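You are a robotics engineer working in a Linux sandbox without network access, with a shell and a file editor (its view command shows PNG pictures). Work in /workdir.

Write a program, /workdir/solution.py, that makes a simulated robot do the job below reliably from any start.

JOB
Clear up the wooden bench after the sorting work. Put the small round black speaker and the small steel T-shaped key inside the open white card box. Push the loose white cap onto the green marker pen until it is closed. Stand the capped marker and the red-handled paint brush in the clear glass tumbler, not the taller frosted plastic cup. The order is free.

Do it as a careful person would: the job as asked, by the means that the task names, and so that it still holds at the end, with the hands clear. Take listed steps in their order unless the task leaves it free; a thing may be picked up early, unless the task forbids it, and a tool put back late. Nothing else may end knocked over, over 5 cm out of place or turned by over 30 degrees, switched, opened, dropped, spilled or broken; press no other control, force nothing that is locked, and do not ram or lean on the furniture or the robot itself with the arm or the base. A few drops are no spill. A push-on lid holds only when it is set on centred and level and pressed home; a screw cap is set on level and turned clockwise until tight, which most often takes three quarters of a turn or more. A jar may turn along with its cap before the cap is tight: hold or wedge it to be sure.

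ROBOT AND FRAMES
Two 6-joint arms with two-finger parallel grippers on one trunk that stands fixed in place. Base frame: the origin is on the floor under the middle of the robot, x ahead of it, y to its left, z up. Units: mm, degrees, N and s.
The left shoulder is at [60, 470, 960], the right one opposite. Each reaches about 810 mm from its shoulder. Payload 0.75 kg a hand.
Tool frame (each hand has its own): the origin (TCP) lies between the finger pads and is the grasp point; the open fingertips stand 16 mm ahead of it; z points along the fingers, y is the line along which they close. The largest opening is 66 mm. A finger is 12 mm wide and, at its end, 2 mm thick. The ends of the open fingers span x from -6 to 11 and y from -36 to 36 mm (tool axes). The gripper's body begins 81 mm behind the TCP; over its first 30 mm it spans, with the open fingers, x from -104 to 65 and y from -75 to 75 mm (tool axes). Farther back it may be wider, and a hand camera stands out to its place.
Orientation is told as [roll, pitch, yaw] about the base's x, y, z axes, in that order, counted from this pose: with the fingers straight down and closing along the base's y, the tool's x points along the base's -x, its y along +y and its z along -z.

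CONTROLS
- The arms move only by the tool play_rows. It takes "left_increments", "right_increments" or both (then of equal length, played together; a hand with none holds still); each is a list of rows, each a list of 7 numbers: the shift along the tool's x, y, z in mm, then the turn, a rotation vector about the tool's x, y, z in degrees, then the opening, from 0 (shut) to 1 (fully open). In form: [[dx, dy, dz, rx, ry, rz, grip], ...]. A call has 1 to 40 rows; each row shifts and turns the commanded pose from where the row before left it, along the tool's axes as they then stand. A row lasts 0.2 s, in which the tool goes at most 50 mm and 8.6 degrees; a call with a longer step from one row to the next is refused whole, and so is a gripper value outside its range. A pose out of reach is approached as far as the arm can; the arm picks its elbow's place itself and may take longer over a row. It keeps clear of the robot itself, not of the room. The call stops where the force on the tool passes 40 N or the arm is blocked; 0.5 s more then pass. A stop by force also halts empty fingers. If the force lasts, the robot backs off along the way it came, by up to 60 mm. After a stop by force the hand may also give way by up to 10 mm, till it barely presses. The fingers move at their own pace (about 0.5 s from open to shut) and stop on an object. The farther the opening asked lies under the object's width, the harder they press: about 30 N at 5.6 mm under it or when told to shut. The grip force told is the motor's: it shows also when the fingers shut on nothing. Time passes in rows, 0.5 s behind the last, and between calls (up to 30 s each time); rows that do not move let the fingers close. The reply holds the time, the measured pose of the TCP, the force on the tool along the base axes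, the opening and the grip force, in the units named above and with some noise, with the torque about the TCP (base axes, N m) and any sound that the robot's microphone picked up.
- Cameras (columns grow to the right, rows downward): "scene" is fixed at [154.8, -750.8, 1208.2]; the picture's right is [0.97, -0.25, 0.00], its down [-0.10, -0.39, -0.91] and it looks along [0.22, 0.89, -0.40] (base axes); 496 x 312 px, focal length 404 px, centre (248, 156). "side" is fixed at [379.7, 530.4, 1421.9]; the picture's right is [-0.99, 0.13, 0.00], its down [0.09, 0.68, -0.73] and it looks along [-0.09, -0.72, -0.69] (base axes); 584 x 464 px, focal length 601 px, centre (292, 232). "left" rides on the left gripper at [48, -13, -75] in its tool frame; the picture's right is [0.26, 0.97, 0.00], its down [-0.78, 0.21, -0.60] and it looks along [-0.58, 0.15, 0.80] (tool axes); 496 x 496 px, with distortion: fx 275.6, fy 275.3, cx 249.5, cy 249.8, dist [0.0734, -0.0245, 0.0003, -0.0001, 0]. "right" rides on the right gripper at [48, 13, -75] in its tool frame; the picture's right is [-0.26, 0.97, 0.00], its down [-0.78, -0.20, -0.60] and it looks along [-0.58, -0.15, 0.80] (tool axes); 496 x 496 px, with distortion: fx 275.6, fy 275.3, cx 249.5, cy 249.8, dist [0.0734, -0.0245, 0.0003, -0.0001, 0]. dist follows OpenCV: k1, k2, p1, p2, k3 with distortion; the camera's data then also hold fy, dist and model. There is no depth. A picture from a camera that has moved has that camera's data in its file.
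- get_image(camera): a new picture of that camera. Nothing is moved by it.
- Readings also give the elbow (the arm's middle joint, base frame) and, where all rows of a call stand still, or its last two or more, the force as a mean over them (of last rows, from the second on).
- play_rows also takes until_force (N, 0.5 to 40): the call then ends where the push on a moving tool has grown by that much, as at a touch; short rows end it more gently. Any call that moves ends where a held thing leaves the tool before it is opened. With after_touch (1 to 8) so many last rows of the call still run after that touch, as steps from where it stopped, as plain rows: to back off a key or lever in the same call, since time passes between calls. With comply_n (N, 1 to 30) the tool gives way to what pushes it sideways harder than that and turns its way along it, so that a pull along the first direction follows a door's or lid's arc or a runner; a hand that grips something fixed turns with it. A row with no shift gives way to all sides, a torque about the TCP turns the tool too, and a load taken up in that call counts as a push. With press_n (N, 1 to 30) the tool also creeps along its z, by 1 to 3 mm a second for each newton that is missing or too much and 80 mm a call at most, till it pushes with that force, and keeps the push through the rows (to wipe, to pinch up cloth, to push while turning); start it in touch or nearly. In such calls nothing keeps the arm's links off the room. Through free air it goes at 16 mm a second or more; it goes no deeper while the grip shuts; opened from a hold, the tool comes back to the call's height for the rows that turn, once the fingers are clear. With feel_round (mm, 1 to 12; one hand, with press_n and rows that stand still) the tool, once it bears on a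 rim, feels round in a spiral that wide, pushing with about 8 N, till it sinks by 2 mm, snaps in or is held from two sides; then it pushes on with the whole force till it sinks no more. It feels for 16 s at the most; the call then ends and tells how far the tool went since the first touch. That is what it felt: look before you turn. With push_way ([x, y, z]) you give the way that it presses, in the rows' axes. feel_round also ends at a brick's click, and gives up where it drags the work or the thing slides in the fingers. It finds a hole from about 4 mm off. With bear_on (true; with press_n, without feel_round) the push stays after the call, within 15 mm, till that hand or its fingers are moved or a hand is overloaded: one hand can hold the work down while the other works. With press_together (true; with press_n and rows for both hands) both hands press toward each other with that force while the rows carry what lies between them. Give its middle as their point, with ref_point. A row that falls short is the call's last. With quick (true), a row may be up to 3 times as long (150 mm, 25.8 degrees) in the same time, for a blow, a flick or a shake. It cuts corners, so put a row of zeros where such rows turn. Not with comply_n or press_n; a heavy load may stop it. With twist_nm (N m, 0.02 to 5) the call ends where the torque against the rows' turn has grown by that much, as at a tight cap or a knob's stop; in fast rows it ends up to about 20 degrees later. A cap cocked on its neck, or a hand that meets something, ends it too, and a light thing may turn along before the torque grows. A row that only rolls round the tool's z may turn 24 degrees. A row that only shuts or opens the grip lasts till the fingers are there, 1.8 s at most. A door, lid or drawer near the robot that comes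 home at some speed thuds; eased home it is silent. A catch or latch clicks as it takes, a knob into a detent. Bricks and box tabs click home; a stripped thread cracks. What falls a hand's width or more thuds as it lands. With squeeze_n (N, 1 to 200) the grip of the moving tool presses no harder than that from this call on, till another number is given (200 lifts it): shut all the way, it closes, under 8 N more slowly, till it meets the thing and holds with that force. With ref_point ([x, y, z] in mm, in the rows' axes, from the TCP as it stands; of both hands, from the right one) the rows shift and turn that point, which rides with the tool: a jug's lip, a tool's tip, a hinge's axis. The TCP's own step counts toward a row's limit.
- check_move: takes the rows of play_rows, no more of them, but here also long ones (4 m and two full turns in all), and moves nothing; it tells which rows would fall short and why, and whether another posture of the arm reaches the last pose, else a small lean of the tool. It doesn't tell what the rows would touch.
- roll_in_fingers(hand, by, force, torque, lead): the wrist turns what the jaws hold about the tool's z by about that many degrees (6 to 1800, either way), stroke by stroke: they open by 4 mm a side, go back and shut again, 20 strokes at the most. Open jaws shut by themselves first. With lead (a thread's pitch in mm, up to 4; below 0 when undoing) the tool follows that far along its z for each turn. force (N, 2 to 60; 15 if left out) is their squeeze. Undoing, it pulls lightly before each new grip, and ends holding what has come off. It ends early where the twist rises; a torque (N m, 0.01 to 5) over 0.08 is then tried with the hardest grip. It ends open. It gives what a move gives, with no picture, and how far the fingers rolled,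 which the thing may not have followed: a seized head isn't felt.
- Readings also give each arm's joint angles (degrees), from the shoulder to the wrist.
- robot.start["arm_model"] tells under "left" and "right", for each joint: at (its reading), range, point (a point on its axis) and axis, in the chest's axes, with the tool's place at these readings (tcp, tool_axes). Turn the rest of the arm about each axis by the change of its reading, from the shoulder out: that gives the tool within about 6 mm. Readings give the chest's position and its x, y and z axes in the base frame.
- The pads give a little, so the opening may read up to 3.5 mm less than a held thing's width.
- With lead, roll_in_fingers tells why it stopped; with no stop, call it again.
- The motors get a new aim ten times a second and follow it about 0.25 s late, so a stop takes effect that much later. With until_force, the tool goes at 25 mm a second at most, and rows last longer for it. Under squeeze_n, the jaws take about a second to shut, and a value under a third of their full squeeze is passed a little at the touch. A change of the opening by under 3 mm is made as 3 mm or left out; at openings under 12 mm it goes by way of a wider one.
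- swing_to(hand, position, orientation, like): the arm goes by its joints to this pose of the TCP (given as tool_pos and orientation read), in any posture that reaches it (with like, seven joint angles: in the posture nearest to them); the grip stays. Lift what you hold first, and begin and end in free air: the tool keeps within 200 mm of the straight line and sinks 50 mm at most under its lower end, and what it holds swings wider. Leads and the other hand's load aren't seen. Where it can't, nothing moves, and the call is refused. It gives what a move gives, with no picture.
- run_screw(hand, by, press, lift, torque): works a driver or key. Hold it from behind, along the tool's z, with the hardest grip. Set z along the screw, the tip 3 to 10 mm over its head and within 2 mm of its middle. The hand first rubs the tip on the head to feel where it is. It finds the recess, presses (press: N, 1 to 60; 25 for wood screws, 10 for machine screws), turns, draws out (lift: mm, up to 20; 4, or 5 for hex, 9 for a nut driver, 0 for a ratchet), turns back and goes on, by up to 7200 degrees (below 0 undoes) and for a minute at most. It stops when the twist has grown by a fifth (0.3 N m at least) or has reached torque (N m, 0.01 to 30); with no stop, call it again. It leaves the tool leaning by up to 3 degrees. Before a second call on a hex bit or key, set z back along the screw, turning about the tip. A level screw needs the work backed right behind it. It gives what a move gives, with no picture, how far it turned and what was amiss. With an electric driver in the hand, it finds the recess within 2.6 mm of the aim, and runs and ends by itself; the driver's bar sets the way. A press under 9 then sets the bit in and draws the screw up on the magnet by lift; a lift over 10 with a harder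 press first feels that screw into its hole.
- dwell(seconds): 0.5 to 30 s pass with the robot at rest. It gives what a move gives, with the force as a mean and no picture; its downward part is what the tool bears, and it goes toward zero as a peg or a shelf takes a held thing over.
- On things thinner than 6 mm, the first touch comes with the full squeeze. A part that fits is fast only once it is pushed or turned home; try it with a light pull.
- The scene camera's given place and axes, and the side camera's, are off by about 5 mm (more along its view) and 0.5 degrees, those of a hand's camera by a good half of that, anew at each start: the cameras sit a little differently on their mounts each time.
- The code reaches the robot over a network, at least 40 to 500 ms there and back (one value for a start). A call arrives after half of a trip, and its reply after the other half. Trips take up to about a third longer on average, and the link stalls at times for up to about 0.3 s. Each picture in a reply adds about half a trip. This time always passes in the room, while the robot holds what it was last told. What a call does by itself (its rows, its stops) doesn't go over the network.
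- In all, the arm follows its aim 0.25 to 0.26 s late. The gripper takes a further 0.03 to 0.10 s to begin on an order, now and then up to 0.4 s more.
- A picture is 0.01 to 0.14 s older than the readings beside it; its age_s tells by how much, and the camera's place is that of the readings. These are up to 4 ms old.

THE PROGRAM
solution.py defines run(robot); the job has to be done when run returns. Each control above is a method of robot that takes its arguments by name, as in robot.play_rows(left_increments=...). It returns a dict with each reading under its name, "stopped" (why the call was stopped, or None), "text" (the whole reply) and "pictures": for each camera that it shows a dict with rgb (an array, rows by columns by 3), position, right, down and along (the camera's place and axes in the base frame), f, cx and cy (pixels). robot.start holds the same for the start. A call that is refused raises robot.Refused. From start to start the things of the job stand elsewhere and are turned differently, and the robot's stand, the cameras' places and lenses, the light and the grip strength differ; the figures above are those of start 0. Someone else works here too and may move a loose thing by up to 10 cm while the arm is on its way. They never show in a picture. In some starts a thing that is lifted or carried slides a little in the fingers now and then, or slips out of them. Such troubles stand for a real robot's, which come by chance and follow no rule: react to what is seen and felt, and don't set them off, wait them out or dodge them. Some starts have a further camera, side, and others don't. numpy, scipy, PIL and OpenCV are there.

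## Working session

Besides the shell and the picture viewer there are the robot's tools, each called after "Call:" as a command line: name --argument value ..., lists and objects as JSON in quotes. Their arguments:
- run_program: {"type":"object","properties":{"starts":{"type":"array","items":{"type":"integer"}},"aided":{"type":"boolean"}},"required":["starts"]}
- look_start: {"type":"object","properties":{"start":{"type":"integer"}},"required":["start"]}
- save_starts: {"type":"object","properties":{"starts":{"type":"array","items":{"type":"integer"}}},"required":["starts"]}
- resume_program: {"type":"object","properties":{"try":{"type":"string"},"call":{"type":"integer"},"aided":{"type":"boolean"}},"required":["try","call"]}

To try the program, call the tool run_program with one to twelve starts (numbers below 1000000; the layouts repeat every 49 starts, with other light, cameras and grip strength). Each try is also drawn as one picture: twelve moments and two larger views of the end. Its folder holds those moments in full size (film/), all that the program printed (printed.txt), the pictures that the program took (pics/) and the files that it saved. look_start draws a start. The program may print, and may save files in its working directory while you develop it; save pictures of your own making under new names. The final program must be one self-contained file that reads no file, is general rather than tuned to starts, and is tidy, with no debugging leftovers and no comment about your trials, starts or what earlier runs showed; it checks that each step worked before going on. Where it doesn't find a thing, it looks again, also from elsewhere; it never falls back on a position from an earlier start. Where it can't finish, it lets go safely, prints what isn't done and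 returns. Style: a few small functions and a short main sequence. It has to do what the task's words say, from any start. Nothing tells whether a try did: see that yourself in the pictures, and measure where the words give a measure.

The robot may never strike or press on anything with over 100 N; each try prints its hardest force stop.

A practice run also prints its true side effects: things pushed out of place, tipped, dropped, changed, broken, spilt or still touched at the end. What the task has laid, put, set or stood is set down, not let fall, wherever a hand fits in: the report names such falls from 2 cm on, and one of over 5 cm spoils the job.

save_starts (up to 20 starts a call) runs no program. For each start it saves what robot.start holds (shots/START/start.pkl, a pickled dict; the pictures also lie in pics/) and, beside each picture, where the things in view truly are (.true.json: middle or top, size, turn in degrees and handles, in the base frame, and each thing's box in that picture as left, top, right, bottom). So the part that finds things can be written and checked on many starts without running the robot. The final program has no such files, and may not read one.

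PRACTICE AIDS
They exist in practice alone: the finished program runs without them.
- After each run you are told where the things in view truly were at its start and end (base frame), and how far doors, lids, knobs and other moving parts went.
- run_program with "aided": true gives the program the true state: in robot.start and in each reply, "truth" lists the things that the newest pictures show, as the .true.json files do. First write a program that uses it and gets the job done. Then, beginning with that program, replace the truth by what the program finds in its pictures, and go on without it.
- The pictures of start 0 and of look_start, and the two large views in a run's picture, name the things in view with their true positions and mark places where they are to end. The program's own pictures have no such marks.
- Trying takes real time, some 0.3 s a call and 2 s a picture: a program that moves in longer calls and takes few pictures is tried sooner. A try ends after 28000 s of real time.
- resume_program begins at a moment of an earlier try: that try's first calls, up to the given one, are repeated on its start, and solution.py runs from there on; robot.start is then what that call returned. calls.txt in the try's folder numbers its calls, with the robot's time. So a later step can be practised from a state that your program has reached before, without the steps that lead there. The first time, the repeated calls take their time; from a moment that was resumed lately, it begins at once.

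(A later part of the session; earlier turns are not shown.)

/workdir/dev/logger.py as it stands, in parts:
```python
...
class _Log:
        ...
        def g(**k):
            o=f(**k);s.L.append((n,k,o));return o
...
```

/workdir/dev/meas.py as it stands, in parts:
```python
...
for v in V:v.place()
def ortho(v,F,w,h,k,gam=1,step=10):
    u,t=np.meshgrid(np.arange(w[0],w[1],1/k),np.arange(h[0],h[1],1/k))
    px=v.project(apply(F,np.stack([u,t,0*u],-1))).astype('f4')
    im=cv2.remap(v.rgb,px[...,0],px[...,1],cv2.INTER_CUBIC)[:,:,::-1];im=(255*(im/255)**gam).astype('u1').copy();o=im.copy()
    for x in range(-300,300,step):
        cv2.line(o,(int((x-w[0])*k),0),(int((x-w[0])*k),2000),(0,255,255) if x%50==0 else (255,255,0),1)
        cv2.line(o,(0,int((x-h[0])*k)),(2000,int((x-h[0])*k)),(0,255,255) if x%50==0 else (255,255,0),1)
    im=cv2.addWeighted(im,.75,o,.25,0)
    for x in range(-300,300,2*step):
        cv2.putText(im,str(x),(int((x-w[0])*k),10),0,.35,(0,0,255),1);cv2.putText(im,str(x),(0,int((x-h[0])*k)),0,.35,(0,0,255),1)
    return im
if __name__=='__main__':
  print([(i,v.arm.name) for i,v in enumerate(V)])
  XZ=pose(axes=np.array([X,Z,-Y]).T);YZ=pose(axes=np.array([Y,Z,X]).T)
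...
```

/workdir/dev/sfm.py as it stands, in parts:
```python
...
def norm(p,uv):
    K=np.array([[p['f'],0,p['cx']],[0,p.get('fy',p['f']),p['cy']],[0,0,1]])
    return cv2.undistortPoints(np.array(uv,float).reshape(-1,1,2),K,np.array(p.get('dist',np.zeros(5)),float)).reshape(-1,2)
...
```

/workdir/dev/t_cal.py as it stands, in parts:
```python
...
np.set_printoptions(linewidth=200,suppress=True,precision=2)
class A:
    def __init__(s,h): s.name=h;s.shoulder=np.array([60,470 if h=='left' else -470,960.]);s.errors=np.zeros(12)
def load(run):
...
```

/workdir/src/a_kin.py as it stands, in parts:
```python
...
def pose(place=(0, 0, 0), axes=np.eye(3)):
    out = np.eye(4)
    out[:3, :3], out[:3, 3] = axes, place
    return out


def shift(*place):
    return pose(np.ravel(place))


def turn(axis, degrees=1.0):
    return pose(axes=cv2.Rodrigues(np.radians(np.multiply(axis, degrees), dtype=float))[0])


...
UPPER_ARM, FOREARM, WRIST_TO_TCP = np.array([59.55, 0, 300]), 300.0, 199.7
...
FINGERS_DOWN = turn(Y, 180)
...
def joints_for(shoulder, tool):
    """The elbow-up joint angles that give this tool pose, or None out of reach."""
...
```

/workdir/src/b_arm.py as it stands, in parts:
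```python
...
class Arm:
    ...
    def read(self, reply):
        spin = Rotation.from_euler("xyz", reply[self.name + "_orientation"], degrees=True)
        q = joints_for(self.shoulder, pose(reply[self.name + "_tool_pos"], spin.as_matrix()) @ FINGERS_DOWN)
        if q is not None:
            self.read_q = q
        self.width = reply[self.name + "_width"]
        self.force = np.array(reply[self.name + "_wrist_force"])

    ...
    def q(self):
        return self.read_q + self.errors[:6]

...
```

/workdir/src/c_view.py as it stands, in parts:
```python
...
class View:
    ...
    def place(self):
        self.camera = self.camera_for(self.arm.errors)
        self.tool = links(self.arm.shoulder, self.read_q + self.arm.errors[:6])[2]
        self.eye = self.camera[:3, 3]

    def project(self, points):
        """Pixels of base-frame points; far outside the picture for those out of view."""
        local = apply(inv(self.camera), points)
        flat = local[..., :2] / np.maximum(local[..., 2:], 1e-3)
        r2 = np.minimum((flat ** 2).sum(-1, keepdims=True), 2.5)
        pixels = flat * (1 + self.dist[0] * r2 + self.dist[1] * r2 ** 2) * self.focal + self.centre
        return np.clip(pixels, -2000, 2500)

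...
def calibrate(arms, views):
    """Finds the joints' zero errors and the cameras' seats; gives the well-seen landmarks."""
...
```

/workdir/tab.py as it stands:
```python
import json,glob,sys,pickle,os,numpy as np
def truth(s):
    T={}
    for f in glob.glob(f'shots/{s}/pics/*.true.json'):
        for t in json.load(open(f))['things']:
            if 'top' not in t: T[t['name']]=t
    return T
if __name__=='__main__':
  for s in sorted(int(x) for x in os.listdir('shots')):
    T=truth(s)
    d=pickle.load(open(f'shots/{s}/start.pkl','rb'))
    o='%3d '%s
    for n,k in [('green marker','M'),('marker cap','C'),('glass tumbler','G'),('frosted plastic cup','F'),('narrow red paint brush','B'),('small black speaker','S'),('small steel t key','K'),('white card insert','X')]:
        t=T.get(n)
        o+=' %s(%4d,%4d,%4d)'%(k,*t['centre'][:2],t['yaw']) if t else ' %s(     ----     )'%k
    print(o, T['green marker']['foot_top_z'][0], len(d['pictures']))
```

View /workdir/v/a.png

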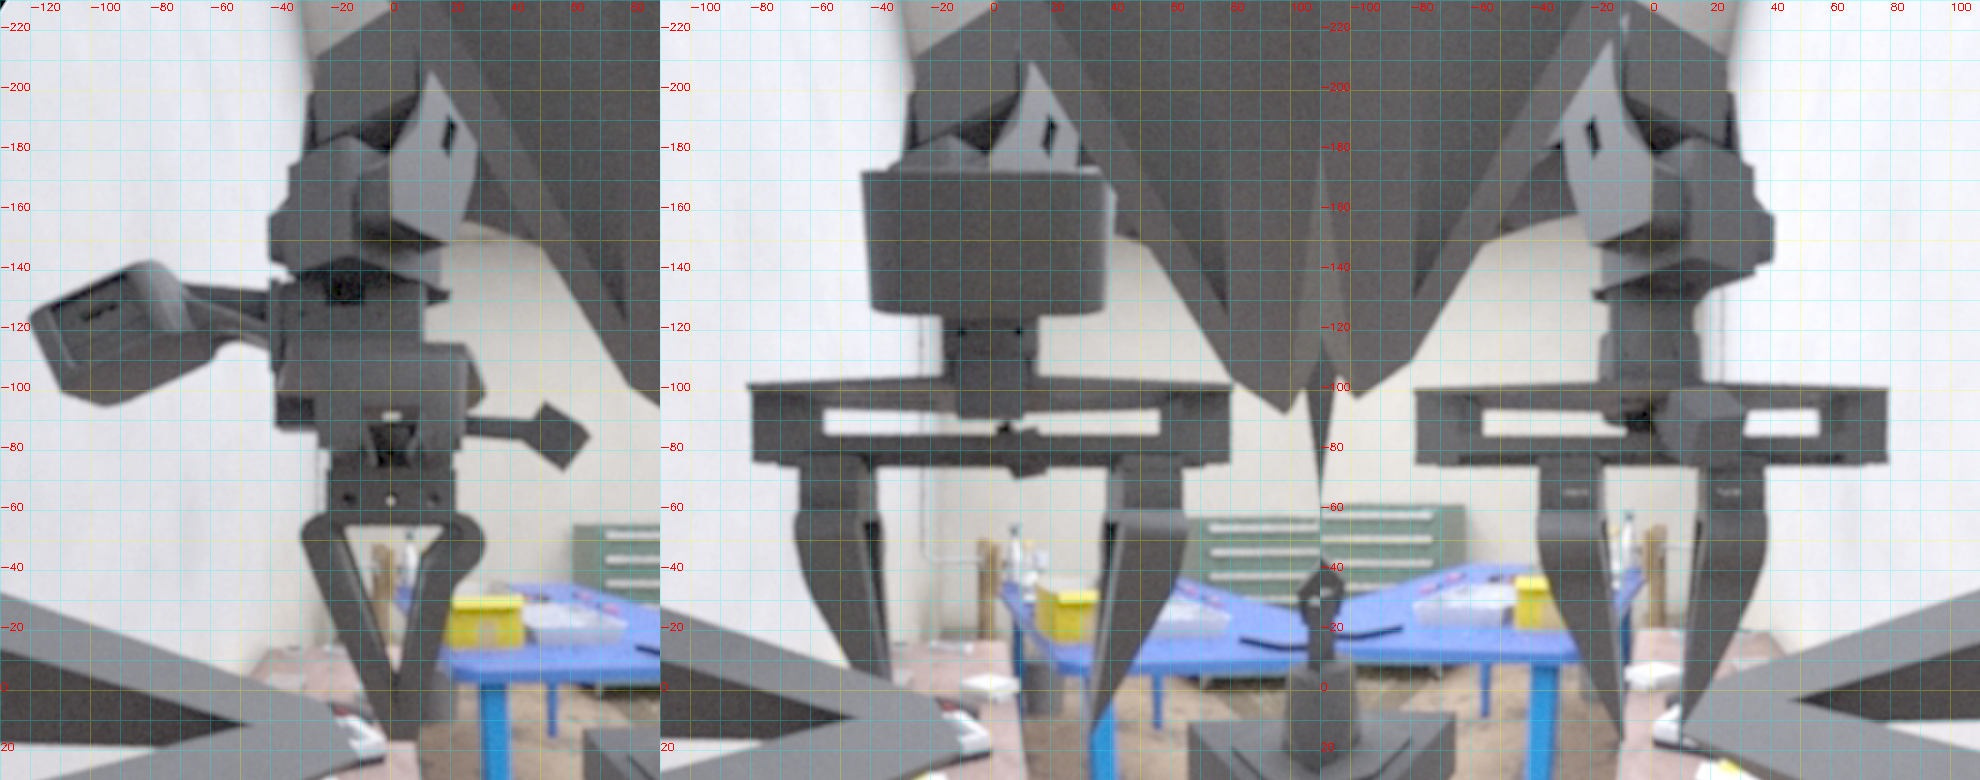

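View /workdir/v/b.png

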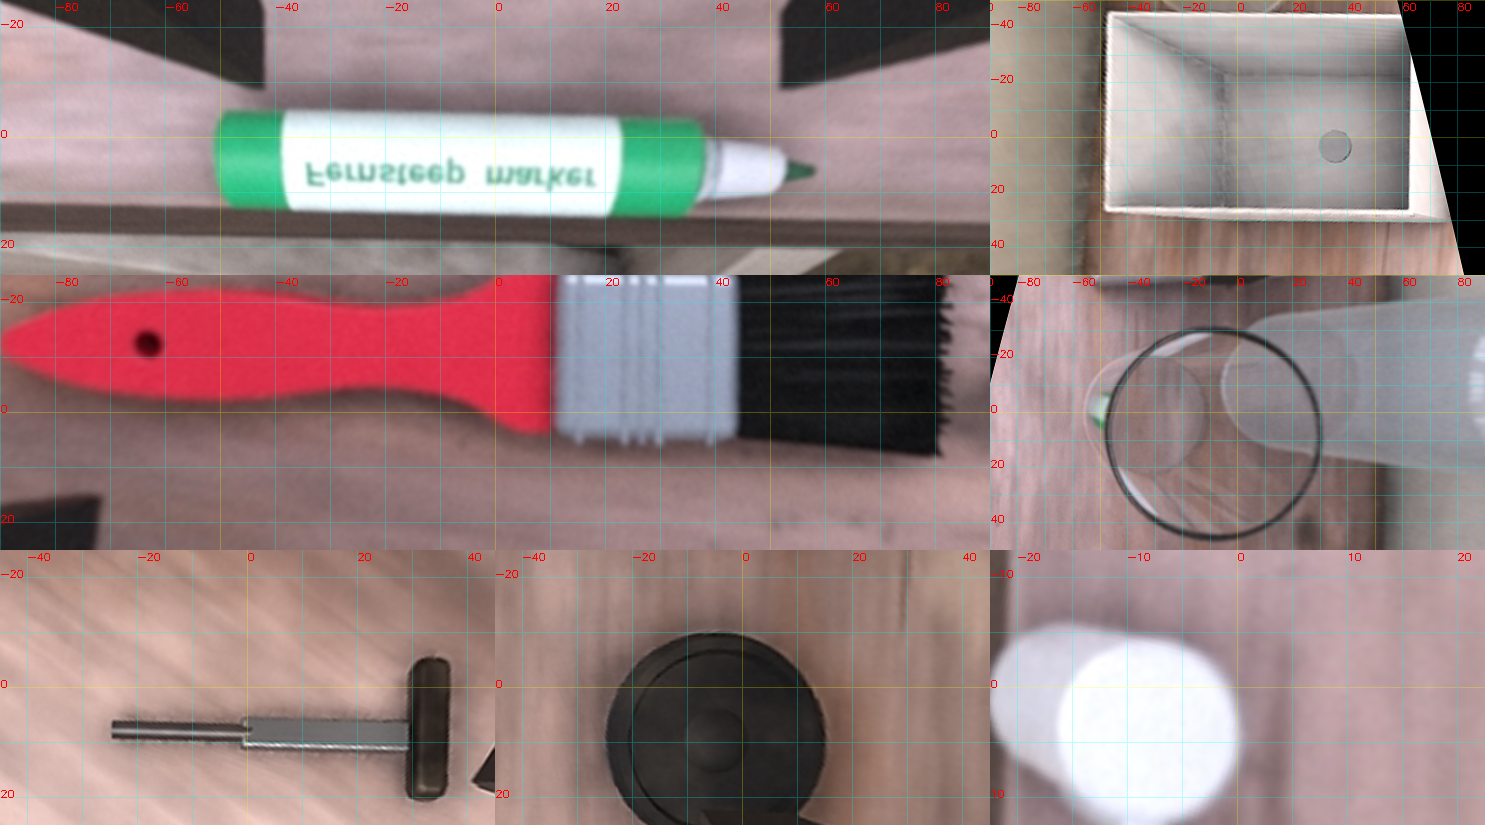

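```bash
cd /workdir; cat > dev/meas2.py <<'E'
exec(open('dev/meas.py').read().split("if __name__")[0])
V=V[:16]
for a in arms: print(a.errors)
P=calibrate(arms,V)
for a in arms: print(a.errors)
z=P[(abs(P[:,2]-734)<10)];print('bench',np.median(z[:,2]),len(z))
A=[ortho(V[13],shift(503,-99,749),(-40,40),(-40,40),4),ortho(V[2],shift(345,102,770),(-40,40),(-40,40),4),ortho(V[9],shift(500,130,826),(-40,40),(-40,40),4)]
arms,V=load('runs/005_start1')
for a,e in zip(arms,pickle.load(open('runs/005_start1/errors.pkl','rb'))): a.errors=e
for v in V:v.place()
for c in ([503,-99,749],[345,102,770],[500,130,826]):
    v=min(V,key=lambda v:np.linalg.norm(v.project(c)-[250,150])+np.linalg.norm(v.eye-c))
    A.append(ortho(v,shift(c),(-40,40),(-40,40),4))
cv2.imwrite('v/a.png',np.hstack(A))
E
python3 dev/meas2.py
```

```text
Traceback (most recent call last):
  File "/workdir/dev/meas2.py", line 1, in <module>
    exec(open('dev/meas.py').read().split("if __name__")[0])
    ~~~~^^^^^^^^^^^^^^^^^^^^^^^^^^^^^^^^^^^^^^^^^^^^^^^^^^^^
  File "<string>", line 2
    exec(open('dev/t_cal.py').read().split("
                                           ^
SyntaxError: unterminated string literal (detected at line 2)
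```

View /workdir/v/a.png

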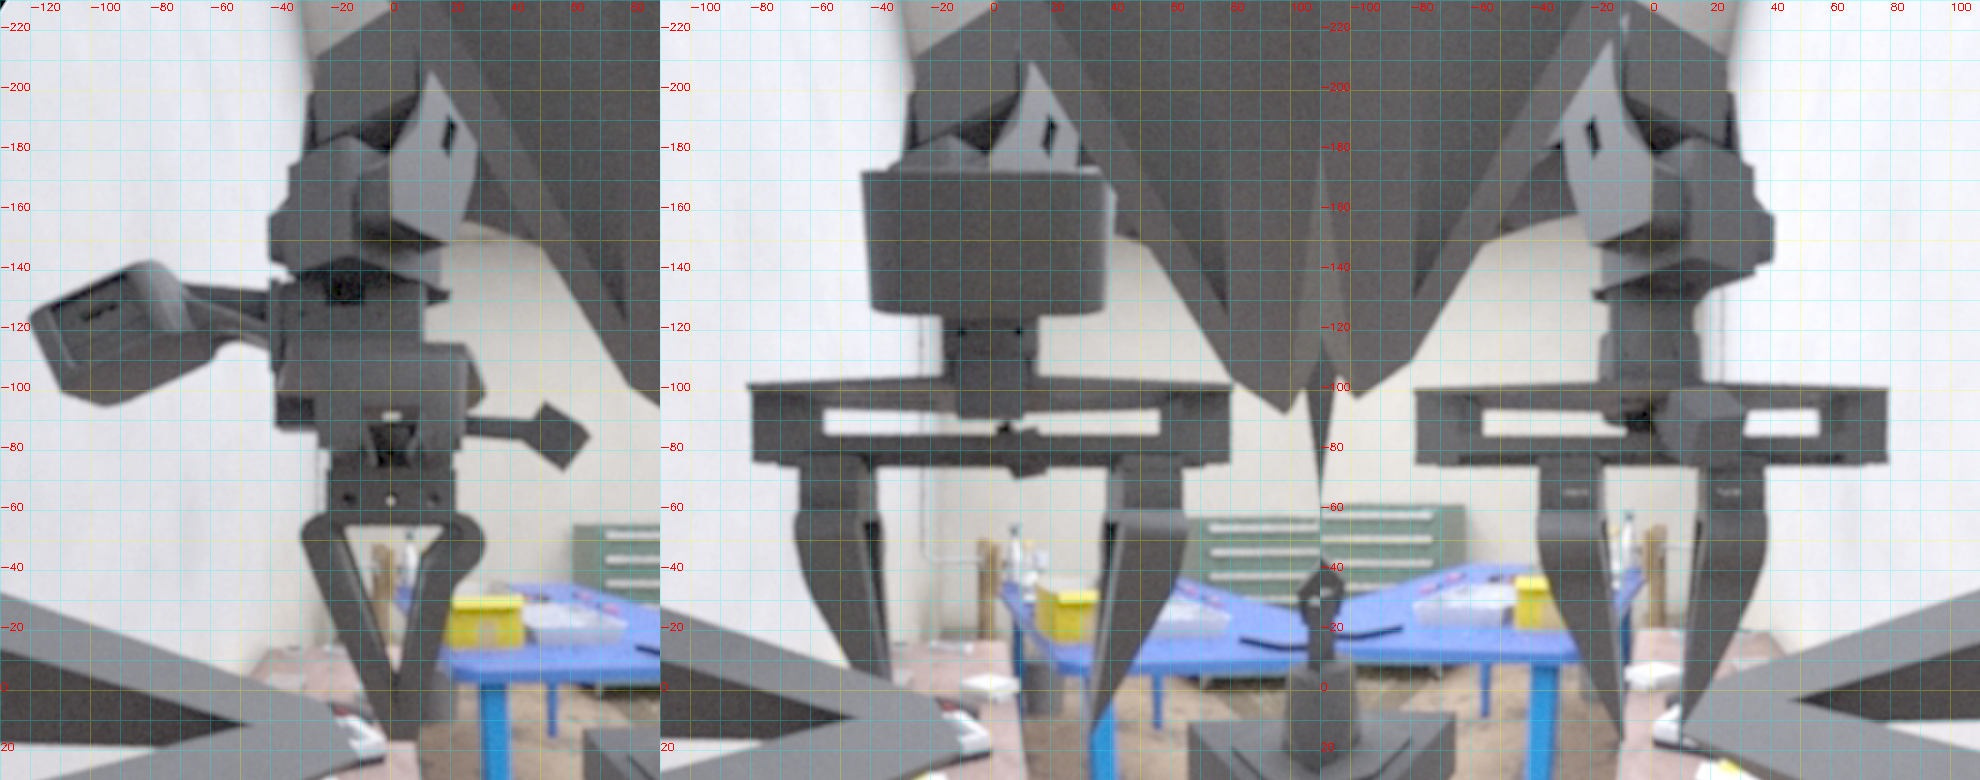

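```bash
cd /workdir; python3 - <<'E'
a=open('dev/t_cal.py').read().split("if __name__")[0]
m=open('dev/meas.py').read()
o=m[m.index('def ortho'):m.index("if __name__=='__main__':\n  print")]
open('dev/off.py','w').write(a+o)
E
cat > dev/meas2.py <<'E'
exec(open('dev/off.py').read())
arms,V=load('runs/006_start1')
V=V[:16]
P=calibrate(arms,V)
for a in arms: print(a.errors)
z=P[(abs(P[:,2]-734)<10)];print('bench',np.median(z[:,2]),len(z))
A=[ortho(V[13],shift(503,-99,749),(-40,40),(-40,40),3),ortho(V[2],shift(345,102,770),(-40,40),(-40,40),3),ortho(V[9],shift(500,130,826),(-40,40),(-40,40),3)]
arms,V=load('runs/005_start1')
for a,e in zip(arms,pickle.load(open('runs/005_start1/errors.pkl','rb'))): a.errors=e;print(e)
for v in V:v.place()
for c in ([503,-99,749],[345,102,770],[500,130,826]):
    v=min(V,key=lambda v:np.linalg.norm(v.project(c)-[250,150])+np.linalg.norm(v.eye-c))
    A.append(ortho(v,shift(c),(-40,40),(-40,40),3))
cv2.imwrite('v/c.png',np.hstack(A))
E
python3 dev/meas2.py
```

```text
[ 1.05  0.2   0.4  -0.39  3.81  2.12  0.38  0.26 -2.73 -0.12  0.04  0.05]
[ 0.1  -0.07  0.47  2.62 -0.77 -1.95 -4.66 -0.74  3.9   0.15  0.12  0.07]
bench 734.4156621527441 134Traceback (most recent call last):
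  File "/workdir/dev/meas2.py", line 8, in <module>
    arms,V=load('runs/005_start1')
           ~~~~^^^^^^^^^^^^^^^^^^^
  File "<string>", line 7, in load
TypeError: 'list' object is not callable
```

View /workdir/v/c.png

```text
The path /workdir/v/c.png does not exist. Please provide a valid path.
```

```bash
cd /workdir; sed -i 's/class A:/class FakeArm:/; s/h:A(h)/h:FakeArm(h)/' dev/off.py; python3 dev/meas2.py
```

```text
[ 1.05  0.2   0.4  -0.39  3.81  2.12  0.38  0.26 -2.73 -0.12  0.04  0.05]
[ 0.1  -0.07  0.47  2.62 -0.77 -1.95 -4.66 -0.74  3.9   0.15  0.12  0.07]
bench 734.4156621527441 134
[ 1.17  0.07  0.53 -0.21  3.71  2.05  0.24  0.33 -1.42  0.09 -0.02 -0.01]
[ 0.16  0.23 -0.13  2.66 -0.65 -1.94 -4.33 -0.46  5.32  0.09 -0.12 -0.08]
```

View /workdir/v/c.png

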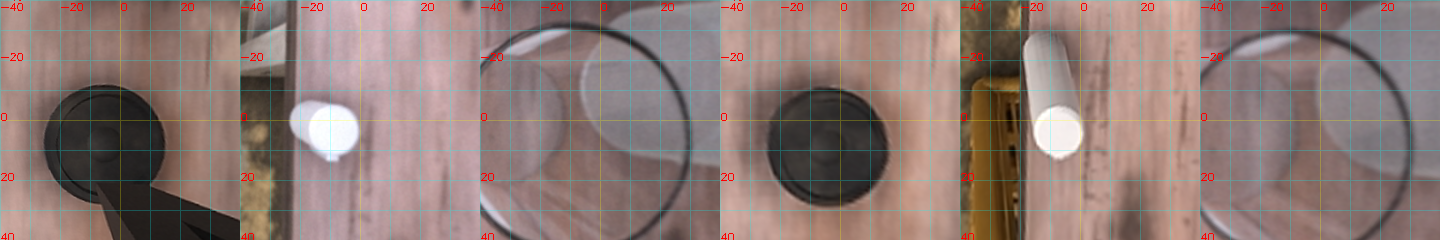

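```bash
cd /workdir; cat > dev/meas3.py <<'E'
exec(open('dev/off.py').read())
from tab import truth
rows=[]
for s in (1,3,7):
    arms,V=load(f'runs/005_start{s}');T=truth(s)
    for a,e in zip(arms,pickle.load(open(f'runs/005_start{s}/errors.pkl','rb'))): a.errors=e
    for v in V:v.place()
    A=[]
    for a in arms:
      for n in ('small black speaker','marker cap','glass tumbler'):
        c=np.r_[T[n]['centre'][:2],T[n]['foot_top_z'][1]]
        v=min([v for v in V if v.arm is a],key=lambda v:np.linalg.norm(v.project(c)-[250,120])+np.linalg.norm(v.eye-c)*.5)
        A.append(ortho(v,shift(c),(-45,45),(-45,45),3))
    rows.append(np.hstack(A))
cv2.imwrite('v/c.png',np.vstack(rows))
E
PYTHONPATH=. python3 dev/meas3.py
```

```text
Traceback (most recent call last):
  File "/workdir/dev/meas3.py", line 1, in <module>
    exec(open('dev/off.py').read())
    ~~~~^^^^^^^^^^^^^^^^^^^^^^^^^^^
  File "<string>", line 2, in <module>
  File "<string>", line 3, in <module>
ModuleNotFoundError: No module named 'cv2'
```

View /workdir/v/c.png

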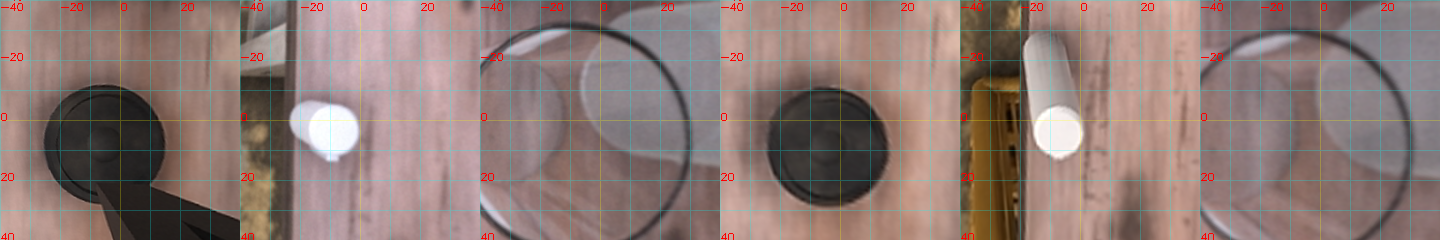

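```bash
cd /workdir; cp tab.py dev/; rm v/c.png; python3 dev/meas3.py
```

```text
(no output)
```

View /workdir/v/c.png

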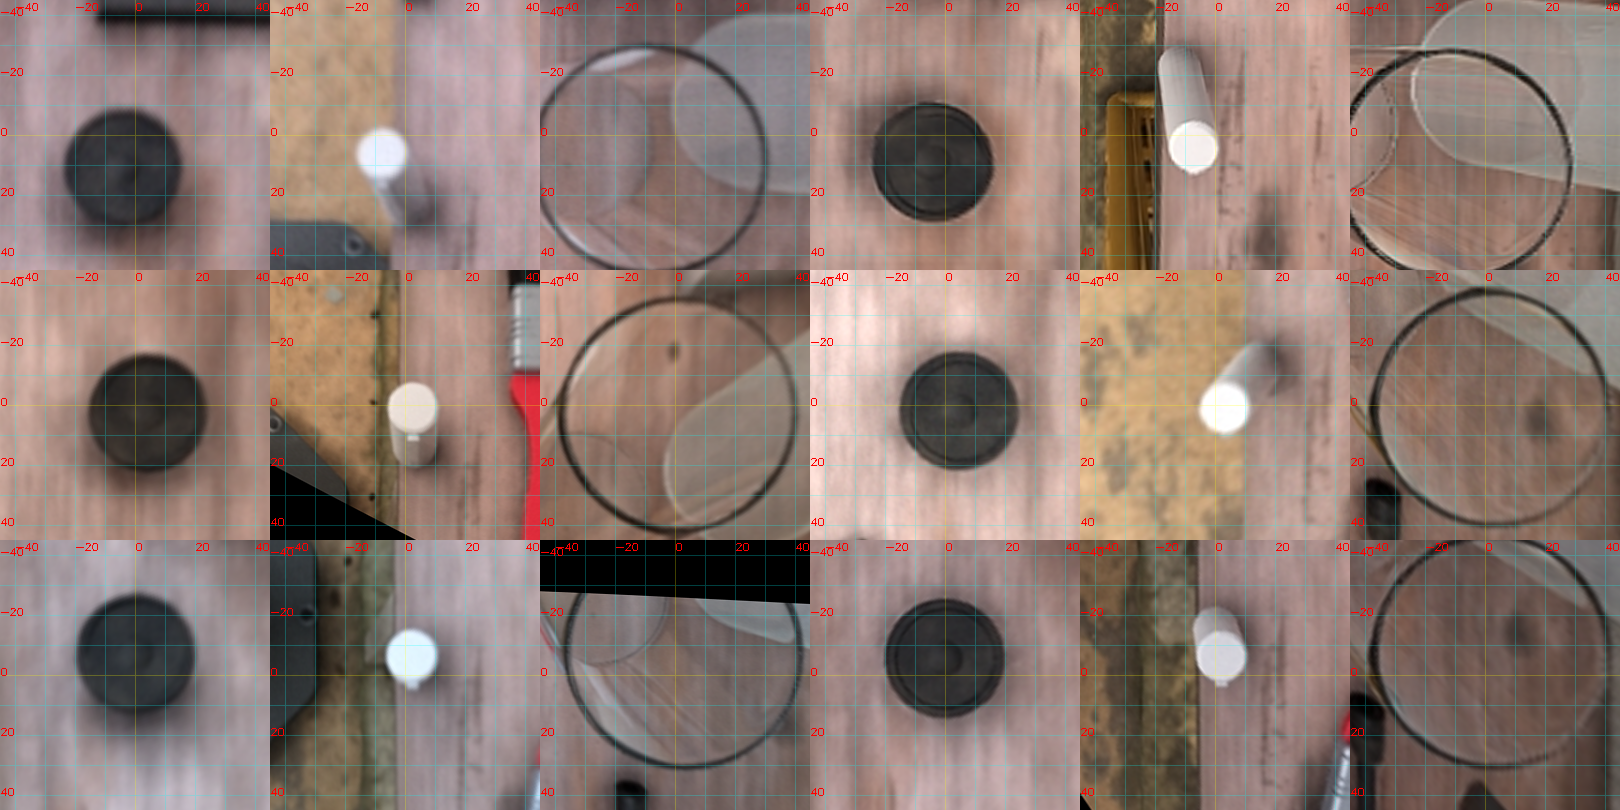

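```bash
cd /workdir; cat > dev/fit2.py <<'E'
exec(open('dev/off.py').read())
import kin
from scipy.optimize import least_squares
def chain(sh,q,g):
    up=shift(sh+g[:3])@turn([g[3],g[4],0])@turn(Z,q[0])@turn(Y,q[1]);el=up@shift(UPPER_ARM*(1+g[5]/300))@turn(Y,q[2]-90)
    return el@shift((FOREARM+g[6])*X)@turn(X,q[3])@turn(Y,q[4])@turn(X,q[5])@shift(WRIST_TO_TCP*X)@turn(Y,90)
for run in sys.argv[1:]:
    arms,V=load(run);_,R,t,Xp,cnt=pickle.load(open(run+'/ba.pkl','rb'))
    ok=[i for i in range(len(V)) if cnt[i]>100]
    qm=np.mean([v.read_q for v in V],0)
    def res(z,spread):
        out=[];G=shift(np.array([350,0,950])+z[:3])@turn(z[3:6])
        for i in ok:
            v=V[i];a=z[7:32] if v.arm.name=='left' else z[32:]
            C=chain(v.arm.shoulder,v.read_q+a[:6]+a[19:25]*(v.read_q-qm)/100,a[12:19])@shift(a[6:9])@v.mount@turn(a[9:12])
            D=G@pose((t[i]-[350,0,950])*(1+z[6]/100),R[i])
            out.append(np.r_[D[:3,3]-C[:3,3],np.degrees(cv2.Rodrigues(D[:3,:3]@C[:3,:3].T)[0][:,0])*4])
        return np.r_[np.ravel(out),z[7:]/np.tile(spread,2)*.3]
    z=np.zeros(57);e=1e-4
    for name,ex in [('plain',[e]*13),('base',[10]*3+[e]*10),('base+tilt',[10]*3+[1,1]+[e]*8),('base+len',[10]*3+[e,e,3,3]+[e]*6),('base+gain',[10]*3+[e]*4+[1]*6)]:
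        sp=np.r_[1,1,1,3,3,3,3,3,3,.3,.3,.3,ex]
        f=least_squares(res,z,args=(sp,),loss='soft_l1',f_scale=.3,x_scale=np.r_[np.ones(7),sp,sp],max_nfev=15)
        if name=='plain': z=f.x
        r=f.fun[:len(ok)*6].reshape(-1,6)
        print(run[-1],name,'rms',(np.sqrt((r**2).mean(0))/[1,1,1,4,4,4]).round(3).tolist())
        if name!='plain': print('      ',f.x[7:32],'\n      ',f.x[32:])
E
python3 dev/fit2.py runs/005_start1 > /tmp/o1 & python3 dev/fit2.py runs/005_start7 > /tmp/o2; wait; cat /tmp/o1 /tmp/o2
```

```text
1 plain rms [2.692, 2.989, 1.825, 0.197, 0.093, 0.262]
1 base rms [0.198, 0.214, 0.266, 0.052, 0.052, 0.057]
       [ 0.69  0.01  0.51 -0.33  3.61  2.01  0.06  0.33 -0.86  0.06  0.04  0.02  2.98  2.38 -0.23 -0.   -0.    0.    0.    0.   -0.    0.   -0.    0.   -0.  ] 
       [-0.1   0.2  -0.12  2.62 -0.71 -1.89 -4.44 -0.08  5.9   0.06 -0.11 -0.1  -2.99 -2.37  0.23  0.    0.   -0.    0.    0.   -0.   -0.   -0.    0.   -0.  ]
1 base+tilt rms [0.197, 0.214, 0.265, 0.05, 0.052, 0.057]
       [ 0.67  0.14  0.52 -0.32  3.61  2.01  0.06  0.33 -0.85  0.06  0.03  0.02  3.15  2.36  0.08 -0.05 -0.03  0.    0.    0.   -0.    0.   -0.    0.   -0.  ] 
       [-0.12  0.21 -0.13  2.61 -0.71 -1.89 -4.44 -0.07  5.91  0.06 -0.11 -0.11 -3.15 -2.35 -0.08  0.05  0.07 -0.    0.    0.   -0.   -0.   -0.    0.   -0.  ]
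1 base+len rms [0.195, 0.211, 0.267, 0.052, 0.052, 0.057]
       [ 0.56  0.01  0.51 -0.33  3.61  2.01 -0.04  0.36 -1.11  0.06  0.04  0.02  5.79 -1.94  6.22 -0.   -0.   -0.59 -0.59  0.   -0.    0.   -0.    0.   -0.  ] 
       [-0.24  0.21 -0.12  2.62 -0.72 -1.9  -4.54 -0.1   5.57  0.06 -0.11 -0.11 -2.31 -4.63  6.94  0.    0.   -0.89 -0.55  0.   -0.   -0.   -0.    0.   -0.  ]
1 base+gain rms [0.193, 0.215, 0.26, 0.048, 0.05, 0.054]
       [ 0.71 -0.03  0.55 -0.33  3.62  1.97  0.07  0.33 -0.74  0.06  0.04  0.03  3.31  1.25  0.26 -0.   -0.    0.   -0.    0.05  0.04  0.01 -0.16  0.01 -0.06] 
       [-0.12  0.17 -0.09  2.62 -0.71 -1.9  -4.43 -0.06  5.9   0.06 -0.11 -0.1  -2.61 -3.27  0.72  0.    0.   -0.    0.    0.05 -0.11 -0.09 -0.03 -0.02 -0.01]
7 plain rms [0.37, 0.326, 0.397, 0.058, 0.046, 0.028]
7 base rms [0.195, 0.184, 0.223, 0.061, 0.046, 0.024]
       [ 0.47 -0.16  0.1  -3.33 -2.18  1.48 -0.22 -0.68 -0.34  0.04  0.14  0.12 -0.48  1.41 -0.74 -0.   -0.   -0.    0.   -0.   -0.    0.    0.   -0.    0.  ] 
       [-0.54 -0.39  0.69  0.14  0.15  3.31  2.97  1.13 -0.57 -0.1  -0.15 -0.04  0.48 -1.39  0.74  0.    0.    0.    0.    0.   -0.    0.   -0.   -0.   -0.  ]
7 base+tilt rms [0.188, 0.182, 0.201, 0.024, 0.035, 0.026]
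       [ 0.47  0.21  0.17 -3.38 -2.21  1.46 -0.22 -0.66 -0.28  0.06  0.16  0.15 -0.3   1.35  0.44 -0.12 -0.26 -0.   -0.   -0.   -0.   -0.   -0.   -0.    0.  ] 
       [-0.54 -0.54  0.64  0.08  0.17  3.32  2.98  1.12 -0.59 -0.12 -0.13 -0.05  0.29 -1.37 -0.56  0.07  0.28  0.    0.    0.   -0.    0.   -0.   -0.   -0.  ]
7 base+len rms [0.194, 0.185, 0.223, 0.061, 0.046, 0.024]
       [ 0.48 -0.16  0.09 -3.33 -2.18  1.47 -0.28 -0.66 -0.52  0.05  0.14  0.12 -0.57  0.75 -0.67 -0.   -0.   -0.51 -0.39 -0.   -0.    0.    0.   -0.    0.  ] 
       [-0.52 -0.39  0.69  0.14  0.15  3.31  2.89  1.12 -0.73 -0.1  -0.15 -0.03  0.57 -0.75  0.68  0.    0.   -0.39 -0.39  0.   -0.    0.   -0.   -0.   -0.  ]
7 base+gain rms [0.198, 0.19, 0.214, 0.055, 0.044, 0.024]
       [ 0.47 -0.13  0.07 -3.34 -2.18  1.52 -0.26 -0.64 -0.51  0.05  0.15  0.12 -0.7   1.27 -0.88 -0.   -0.    0.   -0.   -0.07 -0.17 -0.1   0.14 -0.07  0.  ] 
       [-0.53 -0.39  0.71  0.14  0.14  3.33  2.94  1.14 -0.5  -0.11 -0.14 -0.04  0.7  -1.27  0.88  0.    0.    0.   -0.   -0.01 -0.1  -0.08 -0.12 -0.05 -0.01]
```

```bash
cd /workdir; cat > dev/an4.py <<'E'
exec(open('dev/off.py').read())
L=pickle.load(open(sys.argv[1]+'/log.pkl','rb'));h=sys.argv[2];sh=np.array([60,470 if h=='left' else -470,960.])
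def rd(o): return pose(o[h+'_tool_pos'],Rotation.from_euler('xyz',o[h+'_orientation'],degrees=True).as_matrix())@FINGERS_DOWN
C=rd(L[0][2]);q0=qc0=joints_for(sh,C);n=0
for name,k,o in L[1:]:
    if name=='play_rows' and h+'_increments' in k:
        for r in k[h+'_increments']: C=C@shift(r[:3])@turn(r[3:6])
        qc=joints_for(sh,C);q=joints_for(sh,rd(o));n+=1
        if int(sys.argv[3])<=n<int(sys.argv[4]): print(len(k[h+'_increments']),'dc',(qc-qc0)[[0,1,2,4]],'dq',(q-q0)[[0,1,2,4]],'e',(qc-q)[[0,1,2,4]],'q3 %.0f'%q[2],o[h+'_wrist_force'])
        q0,qc0=q,qc
E
python3 dev/an4.py runs/006_start1 left 1 50
```

```text
5 dc [  0.     1.98 -13.33  12.16] dq [  0.04   0.92 -12.25  11.54] e [-0.04  1.06 -1.08  0.62] q3 70 [-12.1, 13.8, -11.3]
14 dc [ -3.15  17.57  17.   -39.57] dq [ -2.96  17.98  15.49 -38.76] e [-0.24  0.65  0.43 -0.19] q3 85 [3.1, -3.2, 5.7]
4 dc [-0.17  4.4   3.67 -7.77] dq [-0.31  4.47  3.61 -7.65] e [-0.1   0.58  0.5  -0.31] q3 89 [3.7, -3.2, 6.3]
2 dc [ 0.16 -1.8   0.05 -0.1 ] dq [-0.03 -0.04  0.11 -0.14] e [ 0.09 -1.19  0.43 -0.27] q3 89 [7.9, -10.2, -2.7]
2 dc [ 0.17 -0.24 -0.7   0.5 ] dq [ 0.03 -0.09  0.1  -0.09] e [ 0.23 -1.34 -0.37  0.32] q3 89 [1.1, -1.8, -6.8]
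2 dc [ 0.14 -0.15 -0.16  0.12] dq [ 0.13 -0.05 -0.1   0.4 ] e [ 0.23 -1.44 -0.44  0.04] q3 89 [1.9, -3.8, -6.7]
2 dc [ 0.   -0.1  -0.07 -0.5 ] dq [ 0.11 -0.06 -0.02 -0.42] e [ 0.13 -1.47 -0.48 -0.05] q3 89 [2.5, -3.7, -6.7]
2 dc [-0.16 -0.04 -0.05  0.5 ] dq [ 0.02 -0.04 -0.03  0.31] e [-0.05 -1.47 -0.5   0.14] q3 89 [-1.5, 2.9, -8.4]
5 dc [ 0.02 -5.16 -3.85  9.18] dq [ 0.05 -5.1  -3.75  8.99] e [-0.08 -1.53 -0.59  0.33] q3 85 [-1.4, 2.3, -9.1]
24 dc [ 4.83 -5.95 14.58 -8.75] dq [ 4.7  -5.98 13.56 -8.21] e [ 0.06 -1.5   0.42 -0.21] q3 99 [12.0, -15.0, -2.3]
4 dc [-0.04  7.03  2.96 -7.91] dq [-0.07  4.9   2.9  -7.93] e [ 0.09  0.63  0.49 -0.19] q3 101 [2.7, -3.8, 6.0]
2 dc [0.04 0.36 0.04 0.5 ] dq [ 0.01  0.23  0.3  -0.15] e [0.12 0.76 0.24 0.46] q3 102 [1.9, -2.0, 5.0]
2 dc [ 0.03  0.13 -0.7   0.19] dq [ 0.05  0.2  -0.01  0.36] e [ 0.1   0.69 -0.46  0.29] q3 102 [-10.1, 10.5, 1.6]
2 dc [-0.16 -1.79 -0.26 -0.5 ] dq [-0.07  0.01 -0.45  0.09] e [ 0.01 -1.11 -0.27 -0.3 ] q3 101 [-3.5, 4.1, -7.9]
5 dc [ 0.01 -6.14 -3.54  9.98] dq [ 0.06 -5.87 -3.29  9.45] e [-0.04 -1.38 -0.52  0.24] q3 98 [-1.3, 2.2, -10.3]
30 dc [-11.2    4.81  13.4  -23.01] dq [-10.91   2.73  12.49 -22.61] e [-0.33  0.7   0.39 -0.16] q3 111 [2.1, -3.2, 4.8]
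2 dc [-0.27  0.27  0.26 -0.01] dq [-0.39  0.15  0.34  0.04] e [-0.21  0.82  0.3  -0.21] q3 111 [2.5, -3.8, 5.9]
4 dc [ 0.16  7.22  0.57 -3.34] dq [ 0.01  7.38  0.5  -3.32] e [-0.06  0.65  0.37 -0.23] q3 111 [1.5, -4.2, 5.3]
2 dc [ 0.12 -1.8  -0.02 -0.  ] dq [ 0.12  0.02 -0.03  0.  ] e [-0.06 -1.17  0.38 -0.23] q3 111 [2.2, -6.2, -6.2]
2 dc [-0.   -0.19  0.02 -0.01] dq [ 0.06 -0.08  0.1  -0.11] e [-0.12 -1.27  0.3  -0.14] q3 111 [4.2, -10.1, -6.5]
2 dc [-0.16 -0.11 -0.7   0.5 ] dq [-0.01 -0.02 -0.02  0.34] e [-0.26 -1.36 -0.38  0.02] q3 111 [0.4, 2.3, -7.0]
2 dc [-0.05 -0.09 -0.06 -0.5 ] dq [-0.17 -0.01 -0.13 -0.29] e [-0.14 -1.44 -0.31 -0.19] q3 111 [1.0, -1.5, -8.7]
2 dc [ 0.16 -0.08  0.7   0.5 ] dq [ 0.02 -0.28  0.06  0.19] e [ 0.   -1.24  0.33  0.12] q3 111 [5.6, -8.0, -9.0]
5 dc [ 0.01 -8.59 -1.62  4.29] dq [ 0.05 -8.56 -0.83  4.31] e [-0.04 -1.26 -0.46  0.1 ] q3 111 [2.4, -1.7, -10.4]
17 dc [ -1.57  32.99 -65.22  41.38] dq [ -1.45  31.48 -65.65  41.61] e [-0.15  0.25 -0.04 -0.13] q3 45 [-15.2, 28.2, -2.1]
4 dc [-0.03  3.25  4.12 -7.26] dq [-0.07  3.54  2.5  -6.24] e [-0.11 -0.03  1.58 -1.15] q3 47 [4.1, -5.9, 5.8]
2 dc [ 0.15 -1.79  1.48 -1.01] dq [-0.01 -0.01  1.99 -1.45] e [ 0.05 -1.81  1.07 -0.71] q3 49 [13.3, -25.1, -2.2]
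2 dc [ 0.11 -0.5  -0.65  0.48] dq [ 0.11 -0.08  0.08  0.22] e [ 0.05 -2.24  0.33 -0.45] q3 49 [-4.0, 5.5, -7.3]
2 dc [-0.01 -0.42 -0.55  0.2 ] dq [-0.02 -0.31 -0.34  0.06] e [ 0.05 -2.35  0.12 -0.31] q3 49 [-2.8, 5.6, -7.2]
2 dc [ 0.01 -0.1  -0.23  0.15] dq [ 0.01 -0.16 -0.51  0.23] e [ 0.06 -2.3   0.4  -0.38] q3 49 [9.8, -18.4, -4.5]
2 dc [-0.01  1.84  0.62 -0.46] dq [ 0.03  0.08  0.95 -0.98] e [ 0.02 -0.53  0.07  0.14] q3 50 [10.0, -17.1, 0.6]
5 dc [ 0.04 -5.68 -4.19  8.06] dq [ 0.03 -4.17 -3.39  7.92] e [ 0.03 -2.04 -0.72  0.28] q3 46 [-2.5, 2.5, -8.5]
24 dc [ 1.29  5.14 -5.97  2.21] dq [ 1.25  2.74 -6.4   2.45] e [ 0.07  0.37 -0.29  0.04] q3 40 [-17.6, 29.2, -2.1]
2 dc [-0.02  0.82  0.69 -0.49] dq [ 0.04  1.13 -0.37  0.18] e [ 0.01  0.06  0.77 -0.63] q3 39 [-0.4, -1.7, 3.5]
4 dc [-0.17  3.06  4.63 -7.24] dq [-0.04  2.58  4.95 -7.53] e [-0.12  0.54  0.45 -0.33] q3 44 [3.0, -6.8, 4.5]
2 dc [-0.01  0.07 -0.69  0.49] dq [0.04 0.07 0.25 0.04] e [-0.16  0.54 -0.49  0.12] q3 45 [-8.7, 14.6, 1.4]
2 dc [-0.04  0.   -0.4   0.17] dq [-0.02  0.39 -1.21  0.86] e [-0.18  0.15  0.31 -0.57] q3 43 [-15.7, 28.6, 0.9]
2 dc [-0.02 -1.83  0.86 -0.71] dq [ 0.01 -0.03 -0.01 -0.13] e [-0.21 -1.65  1.19 -1.15] q3 43 [7.8, -12.7, -1.8]
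2 dc [-0.03 -0.35  0.79 -0.54] dq [-0.04  0.14  0.59 -0.56] e [-0.2  -2.14  1.39 -1.13] q3 44 [16.8, -27.8, -2.5]
2 dc [ 0.01 -0.5   0.23  0.  ] dq [ 0.01 -0.24  0.81 -0.57] e [-0.2  -2.4   0.81 -0.55] q3 45 [12.4, -22.0, -6.6]
5 dc [ 0.04 -3.81 -4.31  8.01] dq [-0.02 -3.87 -3.27  7.45] e [-0.15 -2.34 -0.23  0.01] q3 42 [-1.7, 4.3, -9.2]
2 dc [ 0.15  1.81 -1.31  0.73] dq [ 0.03 -0.1  -1.53  0.84] e [-0.03 -0.43 -0.01 -0.1 ] q3 40 [-8.5, 14.5, -3.2]
2 dc [-0.02  0.37  0.68 -0.49] dq [ 0.01 -0.03  0.07 -0.08] e [-0.06 -0.02  0.6  -0.51] q3 40 [-12.5, 21.3, -1.1]
2 dc [-0.15  0.4   0.16 -0.03] dq [-0.01  0.38  0.23 -0.03] e [-0.19  0.    0.53 -0.51] q3 40 [-16.4, 28.5, -2.4]
24 dc [ 27.92 -43.94  69.06 -26.95] dq [ 27.62 -42.6   69.05 -27.09] e [ 0.1  -1.35  0.53 -0.37] q3 109 [13.8, -9.6, -1.4]
2 dc [ 0.03  1.81 -0.7   0.5 ] dq [ 0.17 -0.03  0.07 -0.1 ] e [-0.04  0.49 -0.24  0.23] q3 109 [-9.7, 4.5, -1.4]
4 dc [-0.1   6.    3.43 -8.85] dq [ 0.01  5.7   2.8  -8.47] e [-0.15  0.79  0.39 -0.15] q3 112 [2.0, -1.3, 6.7]
2 dc [-0.16  0.3  -0.7   0.5 ] dq [-0.1   0.47 -0.02  0.18] e [-0.2   0.62 -0.29  0.17] q3 112 [-12.1, 9.5, 1.2]
2 dc [-0.06 -1.8  -0.06 -0.5 ] dq [-0.11 -0.01 -0.3   0.17] e [-0.16 -1.17 -0.05 -0.5 ] q3 112 [-2.0, 3.1, -6.0]
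```

```bash
cd /workdir; cat > dev/meas4.py <<'E'
exec(open('dev/off.py').read())
rows=[]
for s in (7,):
    arms,V=load(f'runs/005_start{s}')
    for a,e in zip(arms,pickle.load(open(f'runs/005_start{s}/errors.pkl','rb'))): a.errors=e
    for v in V:v.place()
    P=calibrate(arms,V[::3])
    for v in V:v.place()
    w=P[(P[:,0]>600)&(abs(P[:,2]-734)>10)&(P[:,2]>600)];print('wall',np.histogram(w[:,0],np.arange(600,680,4)))
    t=P[(abs(P[:,2]-890)<40)&(P[:,0]<300)];print('table',t.round().tolist()[:20])
    u,t=np.meshgrid(np.arange(-600,500,1.),np.arange(280,700,1.))
    G=np.stack([t,u,0*u+734.5],-1);S=[]
    for v in V[::3]:
        px=v.project(G).astype('f4');im=cv2.remap(v.rgb,px[...,0],px[...,1],1).astype('f4');m=cv2.remap(cv2.erode(v.free.astype('u1'),np.ones((9,9))),px[...,0],px[...,1],0)
        im[m==0]=np.nan;S.append(im)
    M=np.nan_to_num(np.nanmedian(S,0));a=np.log((M[...,0]+5)/(M[...,1]+5));b=np.log((M[...,2]+5)/(M[...,1]+5))
    print([(280+i,round(float(np.median(a[i,200:900])),2),round(float(np.median(b[i,200:900])),2)) for i in list(range(40,70,3))+list(range(345,385,3))])
    rows+= [M[...,::-1].astype('u1'),cv2.cvtColor(np.clip(128+400*a,0,255).astype('u1'),cv2.COLOR_GRAY2BGR)]
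cv2.imwrite('v/c.png',np.vstack(rows))
E
python3 dev/meas4.py 2>&1 | grep -v -i warn
```

```text
wall (array([1, 0, 4, 0, 1, 0, 1, 1, 0, 0, 0, 0, 1, 0, 0, 0, 0, 0, 0]), array([600, 604, 608, 612, 616, 620, 624, 628, 632, 636, 640, 644, 648, 652, 656, 660, 664, 668, 672, 676]))
table []
[(320, 0.1, -0.21), (323, 0.09, -0.21), (326, 0.09, -0.21), (329, 0.09, -0.2), (332, 0.09, -0.19), (335, 0.08, -0.19), (338, 0.12, -0.13), (341, 0.13, -0.05), (344, 0.13, -0.03), (347, 0.13, -0.02), (625, 0.14, -0.02), (628, 0.15, -0.02), (631, 0.16, -0.03), (634, 0.16, -0.04), (637, 0.16, -0.05), (640, 0.15, -0.05), (643, 0.13, -0.05), (646, 0.06, -0.03), (649, 0.02, -0.02), (652, 0.01, -0.02), (655, 0.01, -0.02), (658, 0.01, -0.02), (661, 0.01, -0.02), (664, 0.02, -0.02)]
```

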